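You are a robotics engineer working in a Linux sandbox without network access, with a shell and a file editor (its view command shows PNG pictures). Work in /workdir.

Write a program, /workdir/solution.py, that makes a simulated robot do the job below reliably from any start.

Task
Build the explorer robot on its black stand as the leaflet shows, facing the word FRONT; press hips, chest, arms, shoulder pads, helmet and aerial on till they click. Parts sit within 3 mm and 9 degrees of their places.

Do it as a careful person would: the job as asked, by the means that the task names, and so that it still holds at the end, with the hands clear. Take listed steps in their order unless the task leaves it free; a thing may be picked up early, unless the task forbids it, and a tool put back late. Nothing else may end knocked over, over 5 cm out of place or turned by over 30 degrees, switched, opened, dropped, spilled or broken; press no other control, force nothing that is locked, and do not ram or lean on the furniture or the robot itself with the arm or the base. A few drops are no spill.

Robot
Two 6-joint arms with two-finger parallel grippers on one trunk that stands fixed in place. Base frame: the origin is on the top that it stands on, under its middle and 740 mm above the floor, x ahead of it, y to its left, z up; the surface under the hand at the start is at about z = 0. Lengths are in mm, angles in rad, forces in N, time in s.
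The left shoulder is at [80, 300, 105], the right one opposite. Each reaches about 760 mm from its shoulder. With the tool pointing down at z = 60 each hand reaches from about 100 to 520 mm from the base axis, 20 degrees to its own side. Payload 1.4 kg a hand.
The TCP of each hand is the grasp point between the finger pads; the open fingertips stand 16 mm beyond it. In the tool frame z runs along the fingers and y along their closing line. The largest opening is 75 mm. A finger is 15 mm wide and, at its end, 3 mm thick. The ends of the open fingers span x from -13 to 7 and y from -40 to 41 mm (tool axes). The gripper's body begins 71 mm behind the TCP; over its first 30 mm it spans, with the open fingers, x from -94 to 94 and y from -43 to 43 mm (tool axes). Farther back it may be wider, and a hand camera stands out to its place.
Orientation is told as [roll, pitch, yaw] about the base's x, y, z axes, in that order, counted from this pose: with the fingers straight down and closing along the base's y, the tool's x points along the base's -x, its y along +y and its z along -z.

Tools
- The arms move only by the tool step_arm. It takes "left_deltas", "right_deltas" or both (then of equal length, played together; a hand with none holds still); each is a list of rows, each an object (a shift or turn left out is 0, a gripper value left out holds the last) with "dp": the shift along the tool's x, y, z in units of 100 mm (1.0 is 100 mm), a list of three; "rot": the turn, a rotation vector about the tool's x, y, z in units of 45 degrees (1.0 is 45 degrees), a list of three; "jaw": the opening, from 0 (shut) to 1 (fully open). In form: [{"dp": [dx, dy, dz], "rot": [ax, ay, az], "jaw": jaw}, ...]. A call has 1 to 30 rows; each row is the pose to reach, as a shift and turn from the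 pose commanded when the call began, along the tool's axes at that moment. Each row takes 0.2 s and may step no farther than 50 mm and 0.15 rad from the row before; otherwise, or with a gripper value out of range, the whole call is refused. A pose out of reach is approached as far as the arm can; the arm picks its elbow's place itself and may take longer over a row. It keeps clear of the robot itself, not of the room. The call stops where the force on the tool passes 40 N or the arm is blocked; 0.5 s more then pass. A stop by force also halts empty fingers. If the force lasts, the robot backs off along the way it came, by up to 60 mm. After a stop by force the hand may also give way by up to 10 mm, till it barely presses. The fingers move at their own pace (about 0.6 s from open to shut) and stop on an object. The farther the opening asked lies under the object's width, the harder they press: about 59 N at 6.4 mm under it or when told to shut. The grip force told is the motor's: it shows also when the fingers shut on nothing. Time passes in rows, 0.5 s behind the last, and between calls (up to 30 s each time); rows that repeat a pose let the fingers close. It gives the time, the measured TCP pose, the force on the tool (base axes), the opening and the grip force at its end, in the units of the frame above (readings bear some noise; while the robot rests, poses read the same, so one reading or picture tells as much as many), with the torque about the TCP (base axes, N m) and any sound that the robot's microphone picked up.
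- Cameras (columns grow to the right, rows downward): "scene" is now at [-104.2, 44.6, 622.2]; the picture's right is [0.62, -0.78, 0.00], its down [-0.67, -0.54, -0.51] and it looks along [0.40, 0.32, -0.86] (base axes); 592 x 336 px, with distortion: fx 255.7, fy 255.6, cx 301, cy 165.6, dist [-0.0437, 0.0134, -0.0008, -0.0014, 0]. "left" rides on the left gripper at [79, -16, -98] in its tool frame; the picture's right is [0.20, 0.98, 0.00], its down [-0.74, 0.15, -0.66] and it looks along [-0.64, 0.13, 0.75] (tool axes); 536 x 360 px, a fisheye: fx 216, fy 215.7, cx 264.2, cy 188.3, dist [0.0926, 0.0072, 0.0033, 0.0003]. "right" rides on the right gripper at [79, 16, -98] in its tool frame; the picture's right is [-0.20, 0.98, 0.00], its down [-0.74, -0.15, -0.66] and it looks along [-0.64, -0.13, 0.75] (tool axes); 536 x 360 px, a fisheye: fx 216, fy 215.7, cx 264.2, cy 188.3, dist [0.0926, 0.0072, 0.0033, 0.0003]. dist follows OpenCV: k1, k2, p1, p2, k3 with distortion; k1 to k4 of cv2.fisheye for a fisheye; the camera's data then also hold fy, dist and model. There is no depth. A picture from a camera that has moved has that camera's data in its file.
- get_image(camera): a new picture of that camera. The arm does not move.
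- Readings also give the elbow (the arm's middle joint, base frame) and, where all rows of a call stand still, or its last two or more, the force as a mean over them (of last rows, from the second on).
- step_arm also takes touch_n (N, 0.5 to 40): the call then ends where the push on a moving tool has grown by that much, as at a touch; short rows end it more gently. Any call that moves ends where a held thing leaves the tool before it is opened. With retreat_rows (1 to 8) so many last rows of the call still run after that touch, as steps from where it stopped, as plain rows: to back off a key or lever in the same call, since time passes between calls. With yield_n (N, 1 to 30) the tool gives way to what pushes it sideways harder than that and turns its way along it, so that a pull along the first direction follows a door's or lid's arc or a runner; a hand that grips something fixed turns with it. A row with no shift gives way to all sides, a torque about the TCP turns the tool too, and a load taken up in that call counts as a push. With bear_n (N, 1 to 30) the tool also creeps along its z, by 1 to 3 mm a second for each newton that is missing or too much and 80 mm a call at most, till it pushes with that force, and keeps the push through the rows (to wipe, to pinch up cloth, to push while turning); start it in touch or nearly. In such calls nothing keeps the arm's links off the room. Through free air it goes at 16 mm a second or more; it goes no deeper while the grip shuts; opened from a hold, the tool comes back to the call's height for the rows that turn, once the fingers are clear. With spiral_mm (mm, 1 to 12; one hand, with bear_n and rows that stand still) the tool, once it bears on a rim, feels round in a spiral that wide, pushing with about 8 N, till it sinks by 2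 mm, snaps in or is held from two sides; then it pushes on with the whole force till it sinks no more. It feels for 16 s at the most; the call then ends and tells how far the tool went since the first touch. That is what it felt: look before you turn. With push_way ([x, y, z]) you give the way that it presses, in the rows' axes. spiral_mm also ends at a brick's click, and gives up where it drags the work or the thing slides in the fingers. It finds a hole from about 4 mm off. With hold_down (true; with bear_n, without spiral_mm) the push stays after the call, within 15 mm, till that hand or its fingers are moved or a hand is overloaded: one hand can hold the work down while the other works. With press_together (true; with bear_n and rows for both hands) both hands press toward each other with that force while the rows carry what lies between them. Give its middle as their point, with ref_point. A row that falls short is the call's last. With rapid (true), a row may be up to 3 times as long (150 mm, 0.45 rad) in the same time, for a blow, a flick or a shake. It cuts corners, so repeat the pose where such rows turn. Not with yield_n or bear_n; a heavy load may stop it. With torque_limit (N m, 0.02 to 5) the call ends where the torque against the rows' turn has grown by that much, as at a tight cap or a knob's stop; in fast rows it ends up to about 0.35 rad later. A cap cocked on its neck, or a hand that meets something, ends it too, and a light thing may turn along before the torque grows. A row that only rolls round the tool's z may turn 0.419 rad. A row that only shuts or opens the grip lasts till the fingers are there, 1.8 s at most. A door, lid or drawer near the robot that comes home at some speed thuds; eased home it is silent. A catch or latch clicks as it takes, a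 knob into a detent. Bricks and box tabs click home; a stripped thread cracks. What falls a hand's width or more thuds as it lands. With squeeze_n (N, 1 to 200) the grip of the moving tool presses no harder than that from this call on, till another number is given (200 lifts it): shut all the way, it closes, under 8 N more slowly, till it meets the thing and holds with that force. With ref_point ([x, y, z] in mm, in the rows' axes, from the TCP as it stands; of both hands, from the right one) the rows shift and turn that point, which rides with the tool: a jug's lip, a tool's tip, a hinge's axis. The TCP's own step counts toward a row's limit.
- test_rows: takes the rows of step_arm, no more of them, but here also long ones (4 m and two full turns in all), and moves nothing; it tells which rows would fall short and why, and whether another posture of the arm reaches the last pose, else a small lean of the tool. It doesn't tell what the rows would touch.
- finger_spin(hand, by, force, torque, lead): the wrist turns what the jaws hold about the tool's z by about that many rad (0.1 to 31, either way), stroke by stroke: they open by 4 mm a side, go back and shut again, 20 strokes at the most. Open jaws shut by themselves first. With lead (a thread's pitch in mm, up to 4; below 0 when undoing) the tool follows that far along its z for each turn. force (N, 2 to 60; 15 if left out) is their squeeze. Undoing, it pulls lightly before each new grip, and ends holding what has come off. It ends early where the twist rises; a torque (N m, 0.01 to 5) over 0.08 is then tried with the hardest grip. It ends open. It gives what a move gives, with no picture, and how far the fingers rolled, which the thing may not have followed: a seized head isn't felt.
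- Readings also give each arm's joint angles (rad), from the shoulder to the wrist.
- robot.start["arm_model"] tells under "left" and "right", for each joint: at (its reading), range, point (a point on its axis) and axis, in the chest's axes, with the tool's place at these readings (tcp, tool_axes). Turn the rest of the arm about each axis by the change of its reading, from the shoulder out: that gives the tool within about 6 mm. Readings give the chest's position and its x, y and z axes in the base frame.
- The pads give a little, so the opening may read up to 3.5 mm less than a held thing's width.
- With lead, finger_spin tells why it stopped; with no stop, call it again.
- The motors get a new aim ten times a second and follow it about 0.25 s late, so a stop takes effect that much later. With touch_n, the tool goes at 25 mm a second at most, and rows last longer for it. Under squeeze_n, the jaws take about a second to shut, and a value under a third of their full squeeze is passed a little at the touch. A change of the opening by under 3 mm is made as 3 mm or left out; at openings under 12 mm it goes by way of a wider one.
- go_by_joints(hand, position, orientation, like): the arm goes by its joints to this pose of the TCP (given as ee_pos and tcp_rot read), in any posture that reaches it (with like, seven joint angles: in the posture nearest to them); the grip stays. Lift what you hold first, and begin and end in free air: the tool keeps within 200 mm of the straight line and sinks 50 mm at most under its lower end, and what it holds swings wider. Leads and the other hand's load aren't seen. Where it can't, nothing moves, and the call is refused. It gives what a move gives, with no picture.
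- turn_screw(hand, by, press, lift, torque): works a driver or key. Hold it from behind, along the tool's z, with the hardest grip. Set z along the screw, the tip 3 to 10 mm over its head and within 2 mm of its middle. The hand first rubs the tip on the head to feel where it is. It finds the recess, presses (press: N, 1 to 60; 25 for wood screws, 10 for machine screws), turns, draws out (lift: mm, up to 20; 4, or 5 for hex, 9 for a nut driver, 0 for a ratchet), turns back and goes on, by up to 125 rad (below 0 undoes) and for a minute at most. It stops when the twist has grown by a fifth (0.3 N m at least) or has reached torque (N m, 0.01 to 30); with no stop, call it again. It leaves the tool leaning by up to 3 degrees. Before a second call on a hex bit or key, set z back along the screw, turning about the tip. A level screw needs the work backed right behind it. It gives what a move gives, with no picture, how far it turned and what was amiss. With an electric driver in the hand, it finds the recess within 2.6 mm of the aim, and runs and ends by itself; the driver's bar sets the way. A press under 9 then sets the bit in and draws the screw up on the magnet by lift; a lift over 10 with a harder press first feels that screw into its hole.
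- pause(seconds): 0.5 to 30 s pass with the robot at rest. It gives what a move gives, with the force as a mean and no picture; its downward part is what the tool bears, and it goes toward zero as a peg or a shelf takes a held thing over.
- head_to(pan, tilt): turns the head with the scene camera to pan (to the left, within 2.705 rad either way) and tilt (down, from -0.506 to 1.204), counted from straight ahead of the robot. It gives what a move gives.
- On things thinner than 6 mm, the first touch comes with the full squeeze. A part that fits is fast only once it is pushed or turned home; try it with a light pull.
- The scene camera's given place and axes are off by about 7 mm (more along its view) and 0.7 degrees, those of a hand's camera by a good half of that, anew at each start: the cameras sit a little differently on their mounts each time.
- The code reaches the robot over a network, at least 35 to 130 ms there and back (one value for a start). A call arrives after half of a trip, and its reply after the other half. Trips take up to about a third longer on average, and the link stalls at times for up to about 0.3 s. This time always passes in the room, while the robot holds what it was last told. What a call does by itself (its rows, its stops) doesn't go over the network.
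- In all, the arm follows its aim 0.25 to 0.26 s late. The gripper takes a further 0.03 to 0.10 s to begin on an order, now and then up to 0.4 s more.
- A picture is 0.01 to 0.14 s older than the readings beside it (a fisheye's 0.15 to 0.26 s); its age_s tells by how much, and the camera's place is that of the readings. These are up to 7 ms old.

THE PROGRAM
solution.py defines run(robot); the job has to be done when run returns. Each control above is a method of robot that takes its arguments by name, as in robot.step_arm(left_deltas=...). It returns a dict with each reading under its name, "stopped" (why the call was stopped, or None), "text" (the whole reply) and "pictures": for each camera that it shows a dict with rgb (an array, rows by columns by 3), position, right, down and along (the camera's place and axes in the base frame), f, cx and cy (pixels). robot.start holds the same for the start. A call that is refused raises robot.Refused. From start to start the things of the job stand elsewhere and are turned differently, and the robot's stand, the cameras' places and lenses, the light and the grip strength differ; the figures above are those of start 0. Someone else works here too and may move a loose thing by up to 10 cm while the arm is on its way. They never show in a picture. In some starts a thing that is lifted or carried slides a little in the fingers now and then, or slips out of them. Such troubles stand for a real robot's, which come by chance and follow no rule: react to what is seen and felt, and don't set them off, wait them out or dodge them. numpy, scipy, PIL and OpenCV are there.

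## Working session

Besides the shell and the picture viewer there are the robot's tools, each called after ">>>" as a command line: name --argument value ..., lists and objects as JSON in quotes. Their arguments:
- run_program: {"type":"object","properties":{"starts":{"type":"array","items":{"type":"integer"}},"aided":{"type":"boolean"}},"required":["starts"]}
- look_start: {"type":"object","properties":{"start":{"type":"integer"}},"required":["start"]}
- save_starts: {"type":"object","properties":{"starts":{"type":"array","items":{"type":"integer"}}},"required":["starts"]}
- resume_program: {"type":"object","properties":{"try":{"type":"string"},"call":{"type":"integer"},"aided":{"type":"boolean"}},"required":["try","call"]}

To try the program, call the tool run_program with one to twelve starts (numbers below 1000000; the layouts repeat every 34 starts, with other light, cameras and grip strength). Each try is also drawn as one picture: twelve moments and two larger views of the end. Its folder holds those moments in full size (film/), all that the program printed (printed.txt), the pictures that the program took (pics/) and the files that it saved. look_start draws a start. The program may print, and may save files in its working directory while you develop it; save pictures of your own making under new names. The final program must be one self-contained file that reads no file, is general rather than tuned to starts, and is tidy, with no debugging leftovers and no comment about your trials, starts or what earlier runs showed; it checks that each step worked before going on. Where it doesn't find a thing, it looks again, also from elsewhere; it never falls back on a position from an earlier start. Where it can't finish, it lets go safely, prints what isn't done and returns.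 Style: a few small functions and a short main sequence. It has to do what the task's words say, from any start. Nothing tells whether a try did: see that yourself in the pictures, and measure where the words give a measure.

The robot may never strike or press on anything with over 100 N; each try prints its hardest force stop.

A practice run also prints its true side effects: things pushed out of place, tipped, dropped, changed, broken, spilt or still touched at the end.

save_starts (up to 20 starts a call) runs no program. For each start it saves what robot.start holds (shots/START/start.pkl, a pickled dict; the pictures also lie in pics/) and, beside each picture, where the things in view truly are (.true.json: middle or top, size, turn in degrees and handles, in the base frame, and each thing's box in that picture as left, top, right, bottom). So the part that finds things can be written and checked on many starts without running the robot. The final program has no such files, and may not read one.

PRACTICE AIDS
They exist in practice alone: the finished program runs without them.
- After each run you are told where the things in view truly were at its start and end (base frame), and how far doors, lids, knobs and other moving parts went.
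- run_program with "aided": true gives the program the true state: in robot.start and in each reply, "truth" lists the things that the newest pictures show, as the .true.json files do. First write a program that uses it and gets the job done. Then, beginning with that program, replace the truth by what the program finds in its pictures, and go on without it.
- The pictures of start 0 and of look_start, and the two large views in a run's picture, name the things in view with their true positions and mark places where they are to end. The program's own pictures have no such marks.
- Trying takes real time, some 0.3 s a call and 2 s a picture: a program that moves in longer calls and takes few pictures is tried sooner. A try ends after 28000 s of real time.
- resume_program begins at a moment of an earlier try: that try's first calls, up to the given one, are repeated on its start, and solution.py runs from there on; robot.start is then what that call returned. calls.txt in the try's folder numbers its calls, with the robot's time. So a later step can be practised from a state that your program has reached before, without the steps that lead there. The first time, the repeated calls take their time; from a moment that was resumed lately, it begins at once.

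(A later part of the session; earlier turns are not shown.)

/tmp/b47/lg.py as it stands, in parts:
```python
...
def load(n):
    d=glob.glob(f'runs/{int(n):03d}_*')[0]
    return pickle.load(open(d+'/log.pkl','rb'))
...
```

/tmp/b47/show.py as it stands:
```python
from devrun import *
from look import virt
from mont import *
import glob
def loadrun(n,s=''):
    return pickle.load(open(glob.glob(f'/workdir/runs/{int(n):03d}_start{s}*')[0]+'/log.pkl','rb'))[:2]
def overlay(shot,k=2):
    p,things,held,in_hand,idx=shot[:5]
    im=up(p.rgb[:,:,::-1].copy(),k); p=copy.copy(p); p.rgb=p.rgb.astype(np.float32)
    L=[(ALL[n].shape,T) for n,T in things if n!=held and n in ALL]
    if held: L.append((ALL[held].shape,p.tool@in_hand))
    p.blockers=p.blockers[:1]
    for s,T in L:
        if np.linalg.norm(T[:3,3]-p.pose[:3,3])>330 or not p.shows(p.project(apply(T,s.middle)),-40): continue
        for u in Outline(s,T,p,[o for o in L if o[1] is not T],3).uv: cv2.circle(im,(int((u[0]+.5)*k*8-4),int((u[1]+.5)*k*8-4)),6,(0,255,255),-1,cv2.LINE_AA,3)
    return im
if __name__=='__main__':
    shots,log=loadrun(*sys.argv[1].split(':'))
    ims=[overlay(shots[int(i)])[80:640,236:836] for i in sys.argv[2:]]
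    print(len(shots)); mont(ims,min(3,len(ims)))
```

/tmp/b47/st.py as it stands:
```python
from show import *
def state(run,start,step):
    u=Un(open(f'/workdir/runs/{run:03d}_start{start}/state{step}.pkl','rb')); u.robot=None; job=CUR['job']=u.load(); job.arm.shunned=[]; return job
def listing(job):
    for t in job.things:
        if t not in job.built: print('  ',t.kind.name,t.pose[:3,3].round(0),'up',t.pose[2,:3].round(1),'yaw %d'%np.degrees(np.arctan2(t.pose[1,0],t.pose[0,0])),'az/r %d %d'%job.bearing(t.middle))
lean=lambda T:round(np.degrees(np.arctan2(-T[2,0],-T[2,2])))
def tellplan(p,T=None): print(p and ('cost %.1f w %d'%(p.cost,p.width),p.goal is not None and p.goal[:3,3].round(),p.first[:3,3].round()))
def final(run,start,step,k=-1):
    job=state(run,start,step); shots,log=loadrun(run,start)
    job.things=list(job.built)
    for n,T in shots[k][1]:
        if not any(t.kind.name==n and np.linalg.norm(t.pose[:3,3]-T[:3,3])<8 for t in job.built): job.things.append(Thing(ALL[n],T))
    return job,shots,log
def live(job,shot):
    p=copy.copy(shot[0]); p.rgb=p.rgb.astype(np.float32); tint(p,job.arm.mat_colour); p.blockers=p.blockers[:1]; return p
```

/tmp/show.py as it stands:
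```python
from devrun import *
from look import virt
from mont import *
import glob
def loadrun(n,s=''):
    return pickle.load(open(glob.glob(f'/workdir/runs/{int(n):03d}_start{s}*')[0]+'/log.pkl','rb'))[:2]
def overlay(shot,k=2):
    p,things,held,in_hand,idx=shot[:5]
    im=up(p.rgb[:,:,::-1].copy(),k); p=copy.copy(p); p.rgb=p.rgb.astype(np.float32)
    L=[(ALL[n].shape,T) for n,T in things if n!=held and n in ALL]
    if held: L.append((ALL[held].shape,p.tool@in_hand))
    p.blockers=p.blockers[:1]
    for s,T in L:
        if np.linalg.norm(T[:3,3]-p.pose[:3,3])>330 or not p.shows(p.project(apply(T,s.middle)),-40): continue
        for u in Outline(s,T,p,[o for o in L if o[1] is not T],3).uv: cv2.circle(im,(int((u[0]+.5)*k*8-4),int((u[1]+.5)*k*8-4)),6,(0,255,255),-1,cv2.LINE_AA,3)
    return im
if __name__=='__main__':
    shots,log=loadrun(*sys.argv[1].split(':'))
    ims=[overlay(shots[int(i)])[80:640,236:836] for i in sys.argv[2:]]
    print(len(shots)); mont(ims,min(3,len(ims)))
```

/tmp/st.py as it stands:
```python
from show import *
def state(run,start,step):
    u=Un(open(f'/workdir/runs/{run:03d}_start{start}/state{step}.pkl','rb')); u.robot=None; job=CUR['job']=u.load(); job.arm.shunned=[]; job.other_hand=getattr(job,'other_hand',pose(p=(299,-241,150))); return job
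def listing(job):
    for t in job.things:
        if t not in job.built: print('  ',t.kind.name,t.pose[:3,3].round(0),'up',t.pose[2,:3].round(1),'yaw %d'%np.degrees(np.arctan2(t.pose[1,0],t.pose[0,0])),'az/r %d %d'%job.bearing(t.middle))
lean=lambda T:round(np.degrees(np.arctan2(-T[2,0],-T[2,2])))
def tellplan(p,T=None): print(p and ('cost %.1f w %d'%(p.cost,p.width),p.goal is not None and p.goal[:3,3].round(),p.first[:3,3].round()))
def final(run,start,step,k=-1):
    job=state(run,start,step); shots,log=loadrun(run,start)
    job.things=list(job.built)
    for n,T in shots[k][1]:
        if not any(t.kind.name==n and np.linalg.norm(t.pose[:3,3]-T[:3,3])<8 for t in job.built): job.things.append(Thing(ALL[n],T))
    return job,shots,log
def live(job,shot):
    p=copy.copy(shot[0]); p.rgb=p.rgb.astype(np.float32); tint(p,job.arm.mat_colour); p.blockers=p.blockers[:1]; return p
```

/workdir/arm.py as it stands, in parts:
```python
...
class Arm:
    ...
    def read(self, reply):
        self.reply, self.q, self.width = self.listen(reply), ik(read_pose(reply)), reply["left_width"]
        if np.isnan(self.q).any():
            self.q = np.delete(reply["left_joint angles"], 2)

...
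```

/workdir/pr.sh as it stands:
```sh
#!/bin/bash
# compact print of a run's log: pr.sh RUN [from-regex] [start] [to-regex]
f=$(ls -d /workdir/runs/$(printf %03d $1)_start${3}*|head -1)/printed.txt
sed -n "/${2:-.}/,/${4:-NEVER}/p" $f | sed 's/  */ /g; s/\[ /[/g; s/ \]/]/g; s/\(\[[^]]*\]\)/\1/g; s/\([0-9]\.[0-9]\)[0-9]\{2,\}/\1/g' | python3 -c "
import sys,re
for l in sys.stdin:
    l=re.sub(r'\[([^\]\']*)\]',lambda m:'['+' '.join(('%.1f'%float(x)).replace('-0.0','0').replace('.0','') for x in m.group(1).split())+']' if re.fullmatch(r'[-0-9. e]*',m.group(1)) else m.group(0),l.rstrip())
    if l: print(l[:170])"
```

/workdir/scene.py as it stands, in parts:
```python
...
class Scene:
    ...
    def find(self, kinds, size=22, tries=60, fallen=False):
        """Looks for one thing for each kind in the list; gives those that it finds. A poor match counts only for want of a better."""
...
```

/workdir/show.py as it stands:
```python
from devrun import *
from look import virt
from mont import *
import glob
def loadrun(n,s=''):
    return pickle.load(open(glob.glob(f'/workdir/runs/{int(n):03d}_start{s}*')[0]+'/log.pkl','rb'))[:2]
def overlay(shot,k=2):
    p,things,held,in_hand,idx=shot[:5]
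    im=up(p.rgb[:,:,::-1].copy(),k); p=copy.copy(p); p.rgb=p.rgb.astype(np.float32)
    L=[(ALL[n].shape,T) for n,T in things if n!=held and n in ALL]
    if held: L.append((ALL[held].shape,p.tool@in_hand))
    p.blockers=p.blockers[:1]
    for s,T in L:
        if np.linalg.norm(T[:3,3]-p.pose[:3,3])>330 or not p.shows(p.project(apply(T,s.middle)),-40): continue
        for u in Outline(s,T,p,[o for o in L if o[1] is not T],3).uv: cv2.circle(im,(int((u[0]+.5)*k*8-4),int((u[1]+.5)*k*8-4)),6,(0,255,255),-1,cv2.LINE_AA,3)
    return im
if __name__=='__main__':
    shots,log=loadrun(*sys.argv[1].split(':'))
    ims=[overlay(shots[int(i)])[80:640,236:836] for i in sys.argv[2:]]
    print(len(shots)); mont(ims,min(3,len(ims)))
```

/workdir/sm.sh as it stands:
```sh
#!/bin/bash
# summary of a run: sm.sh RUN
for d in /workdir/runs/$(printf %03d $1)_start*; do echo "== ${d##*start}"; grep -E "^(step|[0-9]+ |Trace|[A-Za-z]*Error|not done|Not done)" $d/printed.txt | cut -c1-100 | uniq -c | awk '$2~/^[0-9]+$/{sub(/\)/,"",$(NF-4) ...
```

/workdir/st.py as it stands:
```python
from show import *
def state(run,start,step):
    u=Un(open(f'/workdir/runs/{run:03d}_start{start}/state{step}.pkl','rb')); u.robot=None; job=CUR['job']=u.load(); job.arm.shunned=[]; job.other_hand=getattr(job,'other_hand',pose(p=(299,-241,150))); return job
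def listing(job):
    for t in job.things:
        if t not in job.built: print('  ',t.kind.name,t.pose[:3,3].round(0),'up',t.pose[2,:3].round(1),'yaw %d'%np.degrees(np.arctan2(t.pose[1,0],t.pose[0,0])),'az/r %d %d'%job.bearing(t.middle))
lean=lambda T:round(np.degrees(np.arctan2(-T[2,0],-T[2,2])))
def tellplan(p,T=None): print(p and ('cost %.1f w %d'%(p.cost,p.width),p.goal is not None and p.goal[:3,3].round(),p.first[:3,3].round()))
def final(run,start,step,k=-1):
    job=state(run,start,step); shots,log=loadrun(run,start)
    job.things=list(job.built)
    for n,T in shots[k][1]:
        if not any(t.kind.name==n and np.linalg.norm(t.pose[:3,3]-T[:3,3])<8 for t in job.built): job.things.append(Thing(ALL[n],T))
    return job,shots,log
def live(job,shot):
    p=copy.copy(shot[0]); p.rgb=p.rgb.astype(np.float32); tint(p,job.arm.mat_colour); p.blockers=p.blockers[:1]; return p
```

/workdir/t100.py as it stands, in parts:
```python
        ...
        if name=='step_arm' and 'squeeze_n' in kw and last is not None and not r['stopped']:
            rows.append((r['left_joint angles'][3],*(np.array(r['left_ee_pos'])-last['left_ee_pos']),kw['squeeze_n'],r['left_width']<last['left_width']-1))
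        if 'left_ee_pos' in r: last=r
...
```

>>> run_program --starts '[56,57,58,59,60,66]'

```text
start 56: the program ran to its end; ended at 1804 s after 581 calls; force stops 0; side effects: none; picture: runs/060_start56/film.png
truly, at the start (base frame, mm): purple boot middle [383.0, 368.0, 8.0], turned -119.0 degrees; white shin middle [500.0, 356.0, 22.0], turned -121.0 degrees; grey thigh middle [609.0, 298.0, 18.0], turned -174.0 degrees; purple boot middle [307.0, 354.0, 8.0], turned -117.0 degrees; white shin middle [321.0, 165.0, 22.0], turned -125.0 degrees; grey thigh middle [368.0, 112.0, 18.0], turned -107.0 degrees; black waist middle [588.0, 425.0, 8.0], turned -172.0 degrees; blue air tank middle [288.0, 124.0, 23.0], turned -165.0 degrees; blue air tank middle [260.0, 70.0, 23.0], turned -172.0 degrees; grey backpack middle [247.0, 146.0, 11.0], turned -132.0 degrees; flag middle [236.0, -78.0, 47.0], turned -135.0 degrees; yellow lantern middle [202.0, -21.0, 33.0], turned -135.0 degrees; white hip block middle [548.0, 498.0, 25.0], turned -104.0 degrees; purple chest middle [713.0, 266.0, 29.0], turned -119.0 degrees; white arm middle [452.0, 544.0, 38.0], turned -110.0 degrees; white arm middle [98.0, 116.0, 38.0], turned -140.0 degrees
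truly, at the end (base frame, mm): purple boot middle [441.0, 268.0, 24.0], turned -136.0 degrees; white shin middle [445.0, 263.0, 54.0], turned -135.0 degrees; grey thigh middle [417.0, 233.0, 94.0], turned 135.0 degrees; purple boot middle [411.0, 238.0, 24.0], turned -135.0 degrees; white shin middle [415.0, 234.0, 54.0], turned -135.0 degrees; grey thigh middle [446.0, 263.0, 94.0], turned -134.0 degrees; black waist middle [588.0, 425.0, 8.0], turned -172.0 degrees; blue air tank middle [288.0, 124.0, 23.0], turned -165.0 degrees; blue air tank middle [260.0, 70.0, 23.0], turned -172.0 degrees; grey backpack middle [247.0, 146.0, 11.0], turned -132.0 degrees; flag middle [236.0, -78.0, 47.0], turned -135.0 degrees; yellow lantern middle [202.0, -21.0, 33.0], turned -135.0 degrees; white hip block middle [436.0, 446.0, 25.0], turned -103.0 degrees; purple chest middle [357.0, 403.0, 29.0], turned -120.0 degrees; white arm middle [452.0, 544.0, 38.0], turned -110.0 degrees; white arm middle [98.0, 116.0, 38.0], turned -140.0 degrees
ssing [] [('helmet', 817.0, 357.0, [1.0, -0.0, -0.0])]
found 22 missing ['helmet'] []
step 7: the helmet is not where it was

found 23 missing [] [('helmet', 816.0, 357.0, [1.0, -0.0, 0.0])]
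found 22 missing ['helmet'] []
step 7: the helmet is not where it was

found 23 missing [] [('hips', 295.0, -70.0, [0.8, -0.0, -0.5]), ('helmet', 816.0, 357.0, [1.0, -0.0, 0.0])]
found 23 missing [] [('helmet', 540.0, 486.0, [-0.0, 0.0, -1.0])]
  crept [-0.64 -0.01  1.5 ]
  pinch helmet 0.34 tilt -0.01 tip z 10.7 38.187546 48.3 by 126.0 miss [-0.62  0.25  1.41]
  carried 47.9 15.6 [0.91 1.9  2.59]
found 23 missing [] [('helmet', 780.0, 372.0, [-0.0, 0.0, -1.0])]
found 22 missing ['helmet'] []
step 7: the helmet is not where it was

found 23 missing [] [('helmet', 817.0, 357.0, [1.0, -0.0, 0.0])]
found 22 missing ['helmet'] []
step 7: the helmet is not where it was

not mounted: hips, waist, chest, right arm, left arm, shoulder pad, shoulder pad, backpack, tank, tank, helmet, aerial, lantern, flag

start 57: the program ran to its end; ended at 1681 s after 752 calls; force stops 0; side effects: none; picture: runs/060_start57/film.png
truly, at the start (base frame, mm): purple boot middle [314.0, 426.0, 8.0], turned -137.0 degrees; white shin middle [390.0, 403.0, 22.0], turned -110.0 degrees; grey thigh middle [544.0, 299.0, 18.0], turned 174.0 degrees; purple boot middle [250.0, 355.0, 8.0], turned -105.0 degrees; white shin middle [438.0, 128.0, 22.0], turned -155.0 degrees; grey thigh middle [372.0, 100.0, 18.0], turned -109.0 degrees; black waist middle [480.0, 428.0, 8.0], turned -142.0 degrees; blue air tank middle [343.0, 51.0, 23.0], turned -168.0 degrees; blue air tank middle [304.0, -27.0, 23.0], turned -160.0 degrees; grey backpack middle [297.0, 145.0, 11.0], turned -101.0 degrees; flag middle [236.0, -78.0, 47.0], turned -135.0 degrees; yellow lantern middle [202.0, -21.0, 33.0], turned -135.0 degrees; white hip block middle [538.0, 474.0, 25.0], turned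 -122.0 degrees; purple chest middle [638.0, 385.0, 29.0], turned -130.0 degrees; white arm middle [629.0, 529.0, 38.0], turned -169.0 degrees; white arm middle [140.0, 28.0, 38.0], turned -142.0 degrees
truly, at the end (base frame, mm): purple boot middle [441.0, 268.0, 24.0], turned -135.0 degrees; white shin middle [415.0, 234.0, 54.0], turned -135.0 degrees; grey thigh middle [416.0, 233.0, 94.0], turned 45.0 degrees; purple boot middle [411.0, 238.0, 24.0], turned -135.0 degrees; white shin middle [445.0, 264.0, 54.0], turned -135.0 degrees; grey thigh middle [446.0, 262.0, 94.0], turned -135.0 degrees; black waist middle [431.0, 248.0, 140.0], turned -135.0 degrees; blue air tank middle [441.0, 213.0, 190.0], turned -123.0 degrees; grey backpack middle [454.0, 225.0, 172.0], turned -136.0 degrees; flag middle [432.0, 310.0, 165.0], turned -136.0 degrees; yellow lantern middle [359.0, 238.0, 149.0], turned -70.0 degrees; white hip block middle [430.0, 249.0, 137.0], turned -135.0 degrees; purple chest middle [440.0, 239.0, 178.0], turned -135.0 degrees; white arm middle [452.0, 298.0, 154.0], turned -137.0 degrees; white arm middle [381.0, 228.0, 154.0], turned -135.0 degrees; orange shoulder pad middle [459.0, 275.0, 200.0], turned -136.0 degrees
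  0.24] [1.2 0.4 2. ] rot [ 0.03 -0.26  0.29]
  mounted 0.32 [-0.03 -0.11  0.58  0.2  -0.03 -0.3 ]
19 flag (call 725) wall 1324 cpu 281
  plan 3.74164 w 8 lean 35.48
  seen flag 0.14 [ 0.11  1.16  0.02  1.47  0.25 -0.66]
  rod 0.27 [-1.61 -0.71  0.04 -0.38  0.79 -0.3 ] [-0.02  0.1   0.01] [-0.04 -0.04  1.  ]
   short [ 1.53  1.58 -2.76]
   short [ 0.65  0.67 -0.88]
  gripped -1.0 share 0.11 in hand [ 0.72 -0.63  1.47 10.17  0.95 13.65]
  turn 0.0 4
  H 0.11 113.1
  S 0.36 128.3 [ 0.03 -0.21 -0.02 -1.07] at [ 2.25 -1.07 16.37] rot [-0.66 -0.35 -0.3 ]
  H 0.14 106.4
  S 0.34 116.4 [-0.03  0.03 -0.   -0.16] at [ 3.04 -1.65  3.1 ] rot [-0.58 -0.4  -0.26]
  engaged [ 2.48  0.11 -9.51] [  2.8   -0.23 -17.44] [-0.8 -0.2 -0.8]
  H 0.16 85.2
  S 0.29 111.1 [-0.03 -0.2  -0.04  0.09] at [  2.31  -0.55 -16.81] rot [-3.09 -2.55 -0.26]
  down [ 1.48 -0.6   1.57] [ 1.5 -0.6  1.3] rot [-0.18 -0.25 -0.02]
  mounted 0.22 [ 0.04 -0.03 -0.18  0.09  0.1  -0.54]
  faces 3 -3.75
the explorer robot is built

start 58: the program ran to its end; ended at 1529 s after 730 calls; force stops 0; side effects: none; picture: runs/060_start58/film.png
truly, at the start (base frame, mm): purple boot middle [490.0, 429.0, 8.0], turned -103.0 degrees; white shin middle [384.0, 364.0, 22.0], turned -150.0 degrees; grey thigh middle [572.0, 293.0, 18.0], turned -120.0 degrees; purple boot middle [230.0, 261.0, 8.0], turned -104.0 degrees; white shin middle [338.0, 311.0, 22.0], turned -154.0 degrees; grey thigh middle [320.0, 121.0, 18.0], turned -109.0 degrees; black waist middle [561.0, 400.0, 8.0], turned -164.0 degrees; blue air tank middle [351.0, 58.0, 23.0], turned -143.0 degrees; blue air tank middle [320.0, -56.0, 23.0], turned -118.0 degrees; grey backpack middle [233.0, 105.0, 11.0], turned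 -163.0 degrees; flag middle [236.0, -78.0, 47.0], turned -135.0 degrees; yellow lantern middle [202.0, -21.0, 33.0], turned -135.0 degrees; white hip block middle [355.0, 482.0, 25.0], turned -136.0 degrees; purple chest middle [669.0, 373.0, 29.0], turned -136.0 degrees; white arm middle [565.0, 590.0, 38.0], turned -111.0 degrees; white arm middle [107.0, 81.0, 38.0], turned -107.0 degrees
truly, at the end (base frame, mm): purple boot middle [441.0, 268.0, 24.0], turned -135.0 degrees; white shin middle [415.0, 234.0, 54.0], turned -135.0 degrees; grey thigh middle [417.0, 233.0, 94.0], turned -135.0 degrees; purple boot middle [411.0, 238.0, 24.0], turned -135.0 degrees; white shin middle [445.0, 264.0, 54.0], turned -135.0 degrees; grey thigh middle [446.0, 262.0, 94.0], turned -135.0 degrees; black waist middle [431.0, 248.0, 140.0], turned -136.0 degrees; blue air tank middle [442.0, 212.0, 190.0], turned -86.0 degrees; grey backpack middle [454.0, 225.0, 172.0], turned -132.0 degrees; flag middle [430.0, 309.0, 164.0], turned -139.0 degrees; yellow lantern middle [360.0, 237.0, 149.0], turned -68.0 degrees; white hip block middle [430.0, 249.0, 137.0], turned -135.0 degrees; purple chest middle [440.0, 239.0, 178.0], turned -135.0 degrees; white arm middle [451.0, 298.0, 154.0], turned -135.0 degrees; white arm middle [381.0, 227.0, 154.0], turned -134.0 degrees; orange shoulder pad middle [459.0, 275.0, 200.0], turned -137.0 degrees
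.4 [-0.03  0.03  0.    0.08] at [ 3.39 -3.19  3.33] rot [-0.41 -0.46 -0.1 ]
  engaged [-0.2  -1.86  0.31] [-1.02 -1.85  0.17] [-1.6 -1.4  3.7]
  H 0.1 107.5
  S 0.35 139.1 [-0.04 -0.02 -0.01 -0.12] at [ 4.08 -4.3   7.19] rot [-0.04 -0.08 -0.14]
  engaged [ 1.18 -1.83  0.41] [-0.01 -2.03  0.35] [-1.9 -0.4  3.3]
  SLID 0.11 0.2 110.2 106.8 [-17.75  -9.98   1.85  -7.25  13.37   0.57]
  H 0.2 110.2
  S 0.39 121.9 [ 0.01 -0.   -0.01 -0.24] at [17.84 -3.97  6.41] rot [ -4.53 -14.83   0.5 ]
  engaged [-4.83  2.67  0.66] [-8.51  3.14  0.01] [-2.2  0.   2.2]
  H 0.12 117.6
  S 0.31 169.0 [-0.   -0.06 -0.01  0.5 ] at [-1.05 -0.31  4.28] rot [-0.36 -0.27  0.26]
  engaged [-4.36  1.78 -6.97] [ -5.35   1.48 -13.32] [-2.7 -0.6  1.1]
  H 0.14 98.4
  S 0.34 161.3 [ 0.09 -0.06  0.01 -0.42] at [ -4.59   1.37 -13.85] rot [-3.06 -2.    0.39]
  down [-3.09  1.38  7.4 ] [ 1.7 -0.4  0.3] rot [-0.04  0.24  0.04]
  mounted 0.19 [ 0.12 -0.14 -0.21  0.38  0.3  -2.5 ]
  faces 3 -4.11
the explorer robot is built

start 59: the program ran to its end; ended at 1485 s after 693 calls; force stops 0; side effects: none; picture: runs/060_start59/film.png
truly, at the start (base frame, mm): purple boot middle [458.0, 392.0, 8.0], turned -150.0 degrees; white shin middle [387.0, 345.0, 22.0], turned -94.0 degrees; grey thigh middle [567.0, 348.0, 18.0], turned -143.0 degrees; purple boot middle [276.0, 237.0, 8.0], turned -165.0 degrees; white shin middle [306.0, 157.0, 22.0], turned -144.0 degrees; grey thigh middle [347.0, 185.0, 18.0], turned -138.0 degrees; black waist middle [587.0, 412.0, 8.0], turned -164.0 degrees; blue air tank middle [415.0, 105.0, 23.0], turned -134.0 degrees; blue air tank middle [278.0, -26.0, 23.0], turned -138.0 degrees; grey backpack middle [235.0, 102.0, 11.0], turned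 -104.0 degrees; flag middle [236.0, -78.0, 47.0], turned -135.0 degrees; yellow lantern middle [202.0, -21.0, 33.0], turned -135.0 degrees; white hip block middle [491.0, 488.0, 25.0], turned -128.0 degrees; purple chest middle [702.0, 279.0, 29.0], turned -128.0 degrees; white arm middle [673.0, 434.0, 38.0], turned -164.0 degrees; white arm middle [141.0, 84.0, 38.0], turned -129.0 degrees
truly, at the end (base frame, mm): purple boot middle [441.0, 268.0, 24.0], turned -135.0 degrees; white shin middle [445.0, 263.0, 54.0], turned -135.0 degrees; grey thigh middle [416.0, 232.0, 94.0], turned 135.0 degrees; purple boot middle [411.0, 238.0, 24.0], turned -135.0 degrees; white shin middle [415.0, 234.0, 54.0], turned -135.0 degrees; grey thigh middle [446.0, 262.0, 94.0], turned -135.0 degrees; black waist middle [432.0, 248.0, 140.0], turned -135.0 degrees; blue air tank middle [440.0, 213.0, 190.0], turned -140.0 degrees; flag middle [429.0, 309.0, 164.0], turned -139.0 degrees; yellow lantern middle [359.0, 238.0, 149.0], turned -75.0 degrees; white hip block middle [430.0, 249.0, 137.0], turned -135.0 degrees; purple chest middle [440.0, 239.0, 178.0], turned -135.0 degrees; white arm middle [451.0, 298.0, 154.0], turned -135.0 degrees; white arm middle [381.0, 227.0, 154.0], turned -135.0 degrees; orange shoulder pad middle [459.0, 275.0, 200.0], turned -135.0 degrees; orange shoulder pad middle [404.0, 220.0, 200.0], turned 44.0 degrees
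25  0.89] [ 1.7 -0.5  0.9] rot [-0.03 -0.28  0.24]
  mounted 0.44 [-0.06  0.06  0.34 -0.03 -0.06 -0.14]
19 flag (call 667) wall 1211 cpu 249
  plan 4.0618725 w 8 lean 31.29
  seen flag 0.16 [-0.39  0.12  0.04  0.65  0.11  1.12]
  rod 0.3 [ 0.09  0.13 -0.24  0.06  0.19 -0.12] [-0.    0.01  0.01] [-0.05 -0.04  1.  ]
   short [ 1.16  0.17 -1.33]
   short [1.46 0.43 0.34]
  gripped -1.6 share 0.22 in hand [-0.48 -0.44  0.38  6.28 -0.32  9.63]
  turn 0.0 4
  H 0.21 101.7
  S 0.32 135.4 [-0.06 -0.2  -0.04  1.5 ] at [-0.6   0.15 18.03] rot [-0.45 -0.28  0.05]
  H 0.23 94.4
  S 0.34 129.8 [ 0.02 -0.24 -0.02 -0.07] at [ 2.5  -1.85  5.84] rot [-0.24 -0.26  0.12]
  engaged [ 0.97 -0.48 -9.  ] [  1.21  -1.09 -17.56] [-2.   0.7  0.2]
  H 0.24 81.1
  S 0.3 130.4 [-0.04 -0.08 -0.01  0.07] at [  1.04  -0.49 -17.89] rot [-2.92 -3.07  0.11]
  down [ 0.97 -0.71  4.01] [ 0.8 -0.2  0.6] rot [-0.16 -0.32  0.15]
  mounted 0.22 [-0.01  0.03 -1.01  0.06  0.07 -0.89]
  faces 3 -2.3
the explorer robot is built

start 60: the program ran to its end; ended at 924 s after 451 calls; force stops 0; side effects: fig pad b is still touched; picture: runs/060_start60/film.png
truly, at the start (base frame, mm): purple boot middle [478.0, 363.0, 8.0], turned -111.0 degrees; white shin middle [375.0, 340.0, 22.0], turned -126.0 degrees; grey thigh middle [579.0, 320.0, 18.0], turned -119.0 degrees; purple boot middle [255.0, 226.0, 8.0], turned -131.0 degrees; white shin middle [330.0, 153.0, 22.0], turned -168.0 degrees; grey thigh middle [391.0, 115.0, 18.0], turned -120.0 degrees; black waist middle [438.0, 417.0, 8.0], turned -153.0 degrees; blue air tank middle [342.0, 38.0, 23.0], turned -143.0 degrees; blue air tank middle [188.0, 33.0, 23.0], turned -151.0 degrees; grey backpack middle [265.0, 93.0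, 11.0], turned -111.0 degrees; flag middle [236.0, -78.0, 47.0], turned -135.0 degrees; yellow lantern middle [202.0, -21.0, 33.0], turned -135.0 degrees; white hip block middle [393.0, 478.0, 25.0], turned -140.0 degrees; purple chest middle [638.0, 376.0, 29.0], turned -133.0 degrees; white arm middle [589.0, 568.0, 38.0], turned -137.0 degrees; white arm middle [128.0, 70.0, 38.0], turned -99.0 degrees
truly, at the end (base frame, mm): purple boot middle [441.0, 268.0, 24.0], turned -136.0 degrees; white shin middle [445.0, 263.0, 54.0], turned -135.0 degrees; purple boot middle [411.0, 238.0, 24.0], turned -135.0 degrees; white shin middle [416.0, 234.0, 54.0], turned -135.0 degrees; blue air tank middle [342.0, 38.0, 23.0], turned -143.0 degrees; blue air tank middle [188.0, 33.0, 23.0], turned -151.0 degrees; grey backpack middle [265.0, 93.0, 11.0], turned -111.0 degrees; flag middle [236.0, -78.0, 47.0], turned -135.0 degrees; yellow lantern middle [202.0, -21.0, 33.0], turned -135.0 degrees; white hip block middle [430.0, 249.0, 137.0], turned -135.0 degrees; purple chest middle [439.0, 239.0, 178.0], turned -136.0 degrees; white arm middle [451.0, 297.0, 154.0], turned -135.0 degrees; white arm middle [381.0, 228.0, 154.0], turned -135.0 degrees; orange shoulder pad middle [459.0, 275.0, 200.0], turned -139.0 degrees; orange shoulder pad middle [115.0, 223.0, 31.0], turned -114.0 degrees; white helmet middle [328.0, 535.0, 19.0], turned -100.0 degrees
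engaged [-1.65 -1.08 -2.71] [-2.03 -1.12 -7.34] [-2.8 -1.2  1.4]
  H 0.36 67.1
  S 0.27 310.9 [0.1  0.25 0.1  0.2 ] at [-0.85 -0.29 -7.17] rot [-1.99 -1.57 -0.08]
  down [0.49 0.09 1.1 ] [1.2 0.5 2.1] rot [ 0.03 -0.21 -0.19]
  press 28 [ 8.   7.2 21.4] 5 0
  mounted 0.43 [ 0.24 -0.16  0.32  0.    0.03 -2.36]
12 shoulder pad (call 416) wall 811 cpu 164
  plan 21.629242 w 20 lean -32.0
  seen shoulder pad 0.43 [-0.24  0.24 -0.    0.   -0.   -0.33]
   short [-1.56  1.1  -1.27]
   short [-0.73  0.32 -0.54]
  gripped -1.2 share 0.36 in hand [ 0.13  0.1   0.5  -0.15 -0.47 -0.49]
step 13: a pose was out of reach

step 13: a pose was out of reach

step 13: a pose was out of reach

step 13: a pose was out of reach

step 13: a pose was out of reach

step 13: a pose was out of reach

step 13: a pose was out of reach

step 13: a pose was out of reach

step 13: a pose was out of reach

step 13: a pose was out of reach

not mounted: shoulder pad, backpack, tank, tank, helmet, aerial, lantern, flag

start 66: the program ran to its end; ended at 1527 s after 720 calls; force stops 0; side effects: none; picture: runs/060_start66/film.png
truly, at the start (base frame, mm): purple boot middle [447.0, 455.0, 8.0], turned -130.0 degrees; white shin middle [419.0, 361.0, 22.0], turned -130.0 degrees; grey thigh middle [522.0, 186.0, 18.0], turned -137.0 degrees; purple boot middle [225.0, 273.0, 8.0], turned -119.0 degrees; white shin middle [323.0, 323.0, 22.0], turned -130.0 degrees; grey thigh middle [400.0, 65.0, 18.0], turned -118.0 degrees; black waist middle [524.0, 458.0, 8.0], turned -170.0 degrees; blue air tank middle [304.0, 83.0, 23.0], turned -108.0 degrees; blue air tank middle [306.0, -15.0, 23.0], turned -148.0 degrees; grey backpack middle [339.0, 138.0, 11.0], turned -149.0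 degrees; flag middle [236.0, -78.0, 47.0], turned -135.0 degrees; yellow lantern middle [202.0, -21.0, 33.0], turned -135.0 degrees; white hip block middle [398.0, 511.0, 25.0], turned -102.0 degrees; purple chest middle [665.0, 343.0, 29.0], turned -136.0 degrees; white arm middle [610.0, 545.0, 38.0], turned -121.0 degrees; white arm middle [143.0, 232.0, 38.0], turned -111.0 degrees
truly, at the end (base frame, mm): purple boot middle [441.0, 268.0, 24.0], turned -135.0 degrees; white shin middle [416.0, 234.0, 54.0], turned -135.0 degrees; grey thigh middle [417.0, 233.0, 94.0], turned 135.0 degrees; purple boot middle [411.0, 238.0, 24.0], turned -135.0 degrees; white shin middle [446.0, 264.0, 54.0], turned -135.0 degrees; grey thigh middle [446.0, 263.0, 94.0], turned -135.0 degrees; black waist middle [432.0, 247.0, 140.0], turned -135.0 degrees; blue air tank middle [442.0, 211.0, 190.0], turned -98.0 degrees; flag middle [430.0, 309.0, 164.0], turned -137.0 degrees; yellow lantern middle [359.0, 238.0, 149.0], turned -87.0 degrees; white hip block middle [430.0, 249.0, 137.0], turned -135.0 degrees; purple chest middle [440.0, 239.0, 178.0], turned -135.0 degrees; white arm middle [451.0, 298.0, 154.0], turned -135.0 degrees; white arm middle [381.0, 228.0, 154.0], turned -135.0 degrees; orange shoulder pad middle [404.0, 220.0, 200.0], turned -136.0 degrees; orange shoulder pad middle [459.0, 275.0, 200.0], turned 42.0 degrees
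9  -2.19 -0.03]
  down [ 0.78 -2.01  0.36] [0.3 0.  2.1] rot [-0.25  0.08  0.02]
  mounted 0.41 [-0.    0.16  0.27 -0.17 -0.03 -1.78]
19 flag (call 695) wall 1223 cpu 244
  plan 4.3945513 w 8 lean 35.28
  seen flag 0.17 [-0.16  0.34  0.02  0.93  0.29  0.35]
  rod 0.34 [-0.18 -0.05 -0.12 -0.07  0.28 -0.16] [-0.01  0.01  0.  ] [-0.04 -0.05  1.  ]
   short [0.05 1.27 0.27]
  gripped -1.0 share 0.22 in hand [ 0.05  0.2  -0.74  7.88 -0.95 13.41]
  turn 0.0 4
  H 0.31 110.1
  S 0.34 139.4 [-0.18  0.14 -0.01 -0.44] at [ 1.34  0.29 15.78] rot [-0.64 -0.15 -0.21]
  H 0.3 101.7
  S 0.26 120.2 [-0.15  0.1  -0.02 -0.2 ] at [ 3.55 -1.15  3.26] rot [-0.39 -0.37 -0.17]
  engaged [ 1.43  0.28 -9.78] [  2.45   0.56 -16.94] [-2.1  0.1  1.8]
  H 0.28 82.5
  S 0.27 134.5 [-0.02 -0.27 -0.04 -0.27] at [  2.05  -1.26 -17.42] rot [-2.99 -2.37 -0.03]
  down [ 1.3  -1.99  2.36] [1.2 0.  1.4] rot [-0.32  0.08  0.2 ]
  mounted 0.26 [-0.14  0.18 -1.06 -0.01 -0.   -0.2 ]
  faces 3 -0.7
the explorer robot is built
```

```bash
cd /workdir; ./sm.sh 60; ./pr.sh 60 "^6 " 56 | head -60
```

```text
== 56
0:26 1:46 2:65 3:85 4:104 5:121 6:144 
    step 7: stopped in row 6 (left hand): the held thing left the tool; the commanded pose is now the me

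    step 7: the helmet is not where it was x9

== 57
0:26 
    step 1: the boot or a part near it is not where it was
1:76 2:96 3:115 4:135 5:152 6:173 7:323 8:340 9:376 10:458 
    step 11: stopped in row 6 (left hand): the held thing left the tool; the commanded pose is now the m
11:541 12:565 13:590 14:609 15:629 16:647 17:671 18:707 19:725 
== 58
0:26 1:46 2:76 3:95 4:114 5:132 6:151 7:280 8:299 
    step 9: the chest has shifted in the hand
9:371 10:413 11:461 12:485 13:526 14:547 15:568 16:588 17:612 18:649 19:668 
== 59
0:26 1:45 2:63 3:81 4:102 5:119 
    step 6: the thigh or a part near it is not where it was
6:169 7:349 8:367 9:394 10:422 11:470 12:495 13:520 14:540 15:561 16:579 17:605 18:647 19:667 
== 60
0:26 1:46 2:64 3:83 4:101 5:118 6:139 
    step 7: a straight move is out of reach
7:194 8:214 9:255 10:340 11:390 12:416 
    step 13: a pose was out of reach x10

== 66
0:26 1:46 2:77 3:95 4:115 5:133 6:151 
    step 7: a straight move is out of reach

    step 7: the hips or a part near it is not where it was
7:315 8:335 9:360 10:441 11:488 12:512 13:557 14:588 15:609 16:629 17:655 18:678 19:695 
6 hips (call 144) wall 298 cpu 67
found 23 missing [] [('helmet', 771.0, 375.0, [-0.0, -0.0, 1.0])]
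 crept [-0.5 -0.7 0.7]
 pinch helmet 14.99 tilt -0.49 tip z 27.27 27.6 24.3 by 126.0 miss [1.7 -0.4 2.9]
 carried 0.0 17.0 [128.1 19.5 15.7]
 gone? helmet 771.69
found 23 missing [] [('helmet', 776.0, 367.0, [0.0, -0.0, 1.0])]
found 23 missing [] [('helmet', 776.0, 367.0, [0.0, -0.0, 1.0])]
 crept [-0.4 0.4 -1.5]
step 7: stopped in row 6 (left hand): the held thing left the tool; the commanded pose is now the measured one
found 23 missing [] []
found 23 missing [] [('chest', 700.0, 273.0, [0.0, 0.0, 1.0])]
 crept [-0.5 0 -0.6]
 pinch chest 7.01 tilt -0.63 tip z 28.79 42.7 44.8 by 112.0 miss [0 -0.4 -0.2]
 carried 44.5 15.1 [1 5.3 0.6]
found 23 missing [] [('chest', 590.0, 271.0, [-0.0, 0.0, 1.0])]
 plan 8.0 w 9.6 lean 28.0
 seen chest 0.21 [0 -0.1 0 0 0 0.2]
 short [0.9 -0.5 2.2]
 short [0.2 -1 2]
 gripped -0.5 share 0.28 in hand [-0.4 0.2 -1.6 -0.2 0.1 -0.1]
 H 0.38 283.3
 seen chest 0.26 [-1.5 -1.9 0 0 0 0.2]
found 23 missing [] [('helmet', 782.0, 358.0, [1.0, -0.0, 0.0])]
 crept [-0.7 1 -1.9]
 pinch helmet 18.43 tilt 0.72 tip z 26.52 14.2 0.0 by 126.0 miss [3.2 1 3.5]
found 23 missing [] [('helmet', 788.0, 356.0, [1.0, -0.0, 0.0])]
found 23 missing [] [('helmet', 788.0, 356.0, [1.0, -0.0, 0.0])]
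 crept [-0.5 0.5 -1.1]
 pinch helmet 18.03 tilt 0.67 tip z 25.42 18.0 0.0 by 126.0 miss [1.8 1.8 1.2]
found 22 missing ['helmet'] []
step 7: the helmet is not where it was
found 23 missing [] [('hips', 295.0, -70.0, [0.8, 0.0, -0.5]), ('helmet', 803.0, 352.0, [1.0, -0.0, 0.0])]
found 22 missing ['helmet'] []
step 7: the helmet is not where it was
found 23 missing [] [('helmet', 803.0, 351.0, [1.0, -0.0, -0.0])]
 plan 7.3 w 16 lean 44.0
 seen aerial 0.23 [-0.7 0.6 0 0 0 0.3]
 short [0.2 0.8 1.5]
 short [-1.1 1.3 -3.2]
 gripped -0.8 share 0.31 in hand [-5.9 -0.3 -1.6 0.5 -0.9 -0.7]
 H 0.31 66.4
 seen aerial 0.31 [-1.3 3 0 0 0 -0.3]
found 22 missing ['helmet'] []
step 7: the helmet is not where it was
found 23 missing [] [('helmet', 804.0, 353.0, [1.0, -0.0, -0.0])]
found 23 missing [] [('helmet', 803.0, 352.0, [1.0, -0.0, 0.0])]
 crept [0.1 0.5 0.4]
 pinch helmet 19.37 tilt -0.84 tip z 24.3 15.6 0.0 by 126.0 miss [0.7 0.7 1.6]
found 22 missing ['helmet'] []
step 7: the helmet is not where it was
found 23 missing [] [('hips', 295.0, -70.0, [0.8, 0.0, -0.6]), ('helmet', 816.0, 357.0, [1.0, -0.0, 0.0])]
found 22 missing ['helmet'] []
step 7: the helmet is not where it was
found 23 missing [] [('helmet', 817.0, 357.0, [1.0, -0.0, -0.0])]
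found 22 missing ['helmet'] []
step 7: the helmet is not where it was
found 23 missing [] [('helmet', 816.0, 357.0, [1.0, -0.0, 0.0])]
found 22 missing ['helmet'] []
step 7: the helmet is not where it was
```

```bash
cd /workdir; tail -22 runs/060_start60/calls.txt | cut -c1-260; python3 - <<'EOF'
from st import *
import pickle
S,L=pickle.load(open('runs/060_start60/log.pkl','rb'))
for name,kw,r in L[-34:-22]:
    print(name,{k:(len(v) if k.endswith('deltas') else v) for k,v in kw.items()},np.round(r.get('left_joint angles',0),2),r.get('left_ee_pos'),r.get('stopped'),r['text'][:330].replace('\n',' ') if 'reach' in r['text'] else '')
EOF
```

```text
430 908.0 s step_arm
431 908.8 s go_by_joints
432 909.6 s step_arm
433 910.4 s go_by_joints
434 911.1 s step_arm
435 911.9 s go_by_joints
436 912.7 s step_arm
437 913.5 s go_by_joints
438 914.3 s step_arm
439 915.0 s go_by_joints
440 915.8 s step_arm
441 916.6 s go_by_joints
442 917.4 s step_arm
443 918.1 s go_by_joints
444 918.9 s step_arm
445 919.7 s go_by_joints
446 920.5 s step_arm
447 921.2 s go_by_joints
448 922.0 s step_arm
449 922.8 s go_by_joints
450 923.6 s step_arm
451 924.3 s go_by_joints
step_arm {'left_deltas': 20} [0.65 0.13 0.   2.23 1.29 1.43 0.21] [133.4, 203.9, 48.8] None 
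get_image {'camera': 'left'} 0 None None 
step_arm {'left_deltas': 8} [0.67 0.14 0.   2.38 1.13 1.43 0.23] [115.3, 213.0, 15.2] None 
step_arm {'left_deltas': 4} [0.67 0.15 0.   2.38 1.13 1.43 0.22] [114.5, 213.8, 14.3] None 
step_arm {'left_deltas': 2, 'squeeze_n': 200} [0.67 0.15 0.   2.38 1.13 1.43 0.22] [114.6, 213.9, 14.5] None 
get_image {'camera': 'left'} 0 None None 
step_arm {'left_deltas': 6} [0.67 0.1  0.   2.34 1.23 1.43 0.22] [114.3, 214.8, 35.7] None t: 903.4 left_ee_pos: [114.3, 214.8, 35.7] left_tcp_rot: [-0.012, 0.539, -0.41] left_wrist_force: [0.8, -0.5, -1.1] left_ft_torque: [-0.04, -0.01, 0.01] left_width: 18.8 left_gripper_force: 57.8 left_joint angles: [0.668, 0.101, 0.0, 2.337, 1.227, 1.428, 0.223] left_elbow: [95.9, 270.9, 367.9] left hand out of reach, approached 
go_by_joints {'hand': 'left', 'position': [114.29999999999995, 214.80000000000007, 35.69999999999999], 'orientation': [-0.011999999999999927, 0.5390000000000001, -0.4099999999999999]} [0.67 0.1  0.   2.34 1.23 1.43 0.22] [113.9, 215.1, 36.0] None 
step_arm {'left_deltas': 5} [0.67 0.1  0.   2.34 1.23 1.43 0.22] [114.1, 215.3, 36.1] None t: 904.9 left_ee_pos: [114.1, 215.3, 36.1] left_tcp_rot: [-0.011, 0.541, -0.408] left_wrist_force: [0.2, 0.5, 0.0] left_ft_torque: [0.0, -0.03, 0.0] left_width: 18.8 left_gripper_force: 57.8 left_joint angles: [0.667, 0.099, 0.0, 2.337, 1.229, 1.428, 0.223] left_elbow: [95.9, 270.9, 367.9] left hand out of reach, approached as f
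go_by_joints {'hand': 'left', 'position': [114.09999999999995, 215.30000000000007, 36.09999999999994], 'orientation': [-0.010999999999999899, 0.5410000000000004, -0.40800000000000003]} [0.67 0.1  0.   2.34 1.23 1.43 0.22] [114.0, 215.1, 36.0] None 
step_arm {'left_deltas': 5} [0.67 0.1  0.   2.34 1.23 1.43 0.22] [113.9, 215.1, 36.2] None t: 906.5 left_ee_pos: [113.9, 215.1, 36.2] left_tcp_rot: [-0.011, 0.541, -0.41] left_wrist_force: [0.4, -1.1, -1.0] left_ft_torque: [0.0, -0.02, -0.03] left_width: 18.8 left_gripper_force: 58.2 left_joint angles: [0.668, 0.099, 0.0, 2.337, 1.229, 1.428, 0.223] left_elbow: [95.9, 270.9, 367.9] left hand out of reach, approached a
go_by_joints {'hand': 'left', 'position': [113.9, 215.1, 36.20000000000006], 'orientation': [-0.010999999999999649, 0.5410000000000004, -0.4099999999999999]} [0.67 0.1  0.   2.34 1.23 1.43 0.22] [113.9, 215.1, 36.1] None 
```

```bash
cd /workdir; python3 - <<'EOF'
from st import *
import pickle
S,L=pickle.load(open('runs/060_start60/log.pkl','rb'))
for name,kw,r in L[-28:-23]:
    print(r['text'][r['text'].find('left_elbow'):][:600])
import glob
for f in sorted(glob.glob('runs/0[3-6]*/log.pkl')):
    try: S,L=pickle.load(open(f,'rb'))
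    except Exception: continue
    n=0
    for name,kw,r in L:
        if 'out of reach' in r['text'] and n<2:
            n+=1; t=r['text']; print(f[5:-8],np.round(r['left_joint angles'],2),r['left_ee_pos'],t[t.find('left hand out'):][:160].replace('\n',' '))
EOF
./pr.sh 60 "^10 " 60 "^11 " | head -40
```

```text
left_elbow: [95.9, 270.9, 367.9]
left hand out of reach, approached as far as the arm can: row 4 (row 4: the arm would meet the robot's body; short by 3.0 mm and 0.0 rad)
right_ee_pos: [298.1, -241.4, 125.4]
right_tcp_rot: [0.009, 0.017, 0.012]
right_wrist_force: [0.1, -0.4, 0.5]
right_ft_torque: [0.01, -0.03, 0.02]
right_width: 74.9
right_gripper_force: 0.0
right_joint angles: [0.201, 0.075, 0.0, 1.751, 1.332, 1.56, 0.188]
right_elbow: [98.8, -292.1, 368.1]
left joints allow a turn about the tool's z of: [0.0, -0.175]
chest position: [0.1, 0.0, 105.1]
chest axes: [[1.0, 0.0, 0.0], [0.0, 1.0, 
left_elbow: [95.9, 270.9, 367.9]
right_ee_pos: [298.1, -241.4, 125.4]
right_tcp_rot: [0.009, 0.017, 0.012]
right_wrist_force: [-0.4, -0.3, 0.0]
right_ft_torque: [0.01, 0.0, -0.03]
right_width: 74.9
right_gripper_force: 0.1
right_joint angles: [0.201, 0.075, 0.0, 1.751, 1.332, 1.56, 0.188]
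right_elbow: [98.8, -292.1, 368.1]
chest position: [0.1, 0.0, 105.1]
chest axes: [[1.0, 0.0, 0.0], [0.0, 1.0, 0.0], [0.0, 0.0, 1.0]]
head pan, tilt: [0.063, 0.888]
left_elbow: [95.9, 270.9, 367.9]
left hand out of reach, approached as far as the arm can: row 1 (row 1: the arm would meet the robot's body; short by 8.0 mm and 0.0 rad)
right_ee_pos: [298.1, -241.4, 125.4]
right_tcp_rot: [0.009, 0.017, 0.012]
right_wrist_force: [0.6, 0.1, 0.2]
right_ft_torque: [0.03, 0.02, 0.01]
right_width: 74.9
right_gripper_force: 0.1
right_joint angles: [0.201, 0.075, 0.0, 1.751, 1.332, 1.56, 0.188]
right_elbow: [98.8, -292.1, 368.1]
left joints allow a turn about the tool's z of: [0.0, -0.175]
chest position: [0.1, 0.0, 105.1]
chest axes: [[1.0, 0.0, 0.0], [0.0, 1.0, 0.
left_elbow: [95.9, 270.9, 367.9]
right_ee_pos: [298.1, -241.4, 125.4]
right_tcp_rot: [0.009, 0.017, 0.012]
right_wrist_force: [-0.5, -0.7, 0.3]
right_ft_torque: [-0.02, 0.01, 0.02]
right_width: 74.9
right_gripper_force: 0.1
right_joint angles: [0.201, 0.075, 0.0, 1.751, 1.332, 1.56, 0.188]
right_elbow: [98.8, -292.1, 368.1]
chest position: [0.1, 0.0, 105.1]
chest axes: [[1.0, 0.0, 0.0], [0.0, 1.0, 0.0], [0.0, 0.0, 1.0]]
head pan, tilt: [0.063, 0.888]
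left_elbow: [95.9, 270.9, 367.9]
left hand out of reach, approached as far as the arm can: row 1 (row 1: the arm would meet the robot's body; short by 8.0 mm and 0.0 rad)
right_ee_pos: [298.1, -241.4, 125.4]
right_tcp_rot: [0.009, 0.017, 0.012]
right_wrist_force: [0.2, -0.3, 0.3]
right_ft_torque: [0.0, 0.02, 0.01]
right_width: 74.9
right_gripper_force: 0.1
right_joint angles: [0.201, 0.075, 0.0, 1.751, 1.332, 1.56, 0.188]
right_elbow: [98.8, -292.1, 368.1]
left joints allow a turn about the tool's z of: [0.0, -0.175]
chest position: [0.1, 0.0, 105.1]
chest axes: [[1.0, 0.0, 0.0], [0.0, 1.0, 0.
033_start5 [ 0.78 -0.59  0.    2.43  1.28  1.51 -0.94] [153.4, 244.5, 75.4] left hand out of reach, approached as far as the arm can: row 20 (row 20: the arm would meet the robot's body; short by 7.0 mm and 0.035 rad) right_ee_pos: [298
040_start11 [0.07 0.98 0.   0.3  0.84 1.7  0.18] [697.5, 267.4, 219.1] left hand out of reach, approached as far as the arm can: row 6 (row 6: the arm is stretched; short by 24.0 mm and 0.035 rad) right_ee_pos: [303.1, -241.8, 182.
040_start12 [ 0.04  0.04  0.    1.4   1.52  1.56 -0.  ] [327.3, 289.2, 216.7] left hand out of reach, approached as far as the arm can: row 4 (row 4: joint 4 at its end (1 is at the shoulder); short by 8.0 mm and 0.035 rad) right_ee_pos: 
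040_start5 [ 0.82 -0.48  0.    2.44  1.26  1.56 -0.86] [152.1, 249.2, 64.8] left hand out of reach, approached as far as the arm can: row 10 (row 10: the arm would meet the robot's body; short by 8.0 mm and 0.052 rad) right_ee_pos: [298
051_start10 [0.88 0.81 0.   0.83 0.68 1.53 0.04] [440.3, -172.7, 134.3] left hand out of reach, approached as far as the arm can: row 4 (row 4: the arm would meet the other arm; short by 11.0 mm and 0.017 rad) right_ee_pos: [294.5, 
051_start10 [0.88 0.81 0.   0.83 0.68 1.53 0.04] [440.3, -172.7, 134.5] left hand out of reach, approached as far as the arm can: row 1 (row 1: the arm would meet the other arm; short by 28.0 mm and 0.052 rad) right_ee_pos: [294.6, 
051_start9 [0.16 0.26 0.   1.3  1.13 2.08 0.89] [473.8, 285.4, 197.2] left hand out of reach, approached as far as the arm can: row 1 (row 1: the arm can't take that pose from this posture; short by 0.0 mm and 0.07 rad) right_ee_p
051_start9 [ 0.87  0.62  0.    0.62  0.86  1.56 -0.07] [429.1, -134.9, 298.2] left hand out of reach, approached as far as the arm can: row 24 (row 24: the arm would meet the other arm; short by 18.0 mm and 0.035 rad) right_ee_pos: [298.4
052_start13 [-0.97 -0.64  0.    2.65  0.65  1.   -0.84] [220.4, 422.8, 50.1] left hand out of reach, approached as far as the arm can: row 2 (row 2: the arm would meet the robot's body; short by 5.0 mm and 0.0 rad) right_ee_pos: [298.3, 
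052_start13 [-0.96 -0.62  0.    2.65  0.63  1.01 -0.84] [222.7, 425.7, 47.9] left hand out of reach, approached as far as the arm can: row 3 (row 3: the arm would meet the robot's body; short by 8.0 mm and 0.0 rad) right_ee_pos: [298.4, 
053_start15 [ 1.26  0.47  0.    0.9   0.87  1.8  -0.09] [257.0, -189.5, 266.4] left hand out of reach, approached as far as the arm can: row 26 (row 26: the arm would meet the other arm; short by 8.0 mm and 0.017 rad) right_ee_pos: [294.5,
053_start15 [ 1.35  0.78  0.    0.74  1.09  1.54 -0.04] [172.8, -219.1, 134.2] left hand out of reach, approached as far as the arm can: row 2 (row 2: the arm would meet the other arm; short by 25.0 mm and 0.052 rad) right_ee_pos: [292.4, 
053_start17 [ 1.51  0.62  0.    1.18  0.87  1.55 -0.02] [87.3, -194.8, 87.5] left hand out of reach, approached as far as the arm can: row 20 (row 20: the arm would meet the robot's body; short by 6.0 mm and 0.017 rad) right_ee_pos: [294
053_start17 [ 1.48  0.51  0.    1.42  0.61  1.53 -0.01] [99.1, -199.2, 86.7] left hand out of reach, approached as far as the arm can: row 7 (row 7: the arm would meet the robot's body; short by 17.0 mm and 0.017 rad) right_ee_pos: [294.
060_start60 [0.67 0.1  0.   2.34 1.23 1.43 0.22] [114.3, 214.8, 35.7] left hand out of reach, approached as far as the arm can: row 4 (row 4: the arm would meet the robot's body; short by 3.0 mm and 0.0 rad) right_ee_pos: [298.1, 
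060_start60 [0.67 0.1  0.   2.34 1.23 1.43 0.22] [114.1, 215.3, 36.1] left hand out of reach, approached as far as the arm can: row 1 (row 1: the arm would meet the robot's body; short by 8.0 mm and 0.0 rad) right_ee_pos: [298.1, 
10 left arm (call 340) wall 681 cpu 143
 plan 1.3 w 35 lean 28.0
 seen left arm 0.29 [-0.7 1.1 0 0 0 1.5]
 short [1 0.7 -0.1]
 gripped -2.0 share 0.34 in hand [-0.5 0.9 0.4 -0.3 0.1 -0.6]
 H 0.29 245.1
 seen left arm 0.26 [-1.8 -0.8 0 0 0 0.1]
 plan 7.1 w 18 lean 40.0
 seen left arm 0.21 [0 -1.4 0 0 0 -1.9]
 short [0.1 1.5 0.8]
 gripped -0.8 share 0.29 in hand [-1.8 0.5 0.1 0.8 0 0.5]
 H 0.29 232.2
 S 0.31 84.9 [0.1 0 0 0.5] at [3.4 0.6 20.4] rot [-0.4 -4.3 -0.5]
 H 0.33 233.2
 S 0.33 101.4 [0 0 0 0.8] at [3.3 -2.1 3.8] rot [-0.7 -4.1 -0.3]
 engaged [-0.4 -1.4 0.3] [-0.9 -1.6 -0.1] [-2.4 -0.6 3.7]
 H 0.31 227.6
 S 0.34 105.4 [0.1 0 0 0.1] at [1.7 -2.4 4.8] rot [-0.9 -3.5 -0.2]
 engaged [1.1 -0.3 -5.7] [1.2 -0.5 -7.7] [-1.7 -1.2 2.8]
 H 0.33 231.1
 S 0.3 96.9 [0 0.1 0 -0.1] at [1.1 -0.6 -7] rot [-4.2 -4.1 -0.2]
 down [0.7 -1 2.3] [-0.9 -1.3 3.3] rot [0.4 -0.6 0.1]
 mounted 0.3 [0.4 0 1.9 -0.1 -0.2 1.6]
 poke 4.03 -0.72 [1.1 1.1 4.2]
 poke [1.1 0.1 1.9]
 press 24 [-7.1 -5.8 21.5] 4 0
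11 shoulder pad (call 390) wall 769 cpu 160
```

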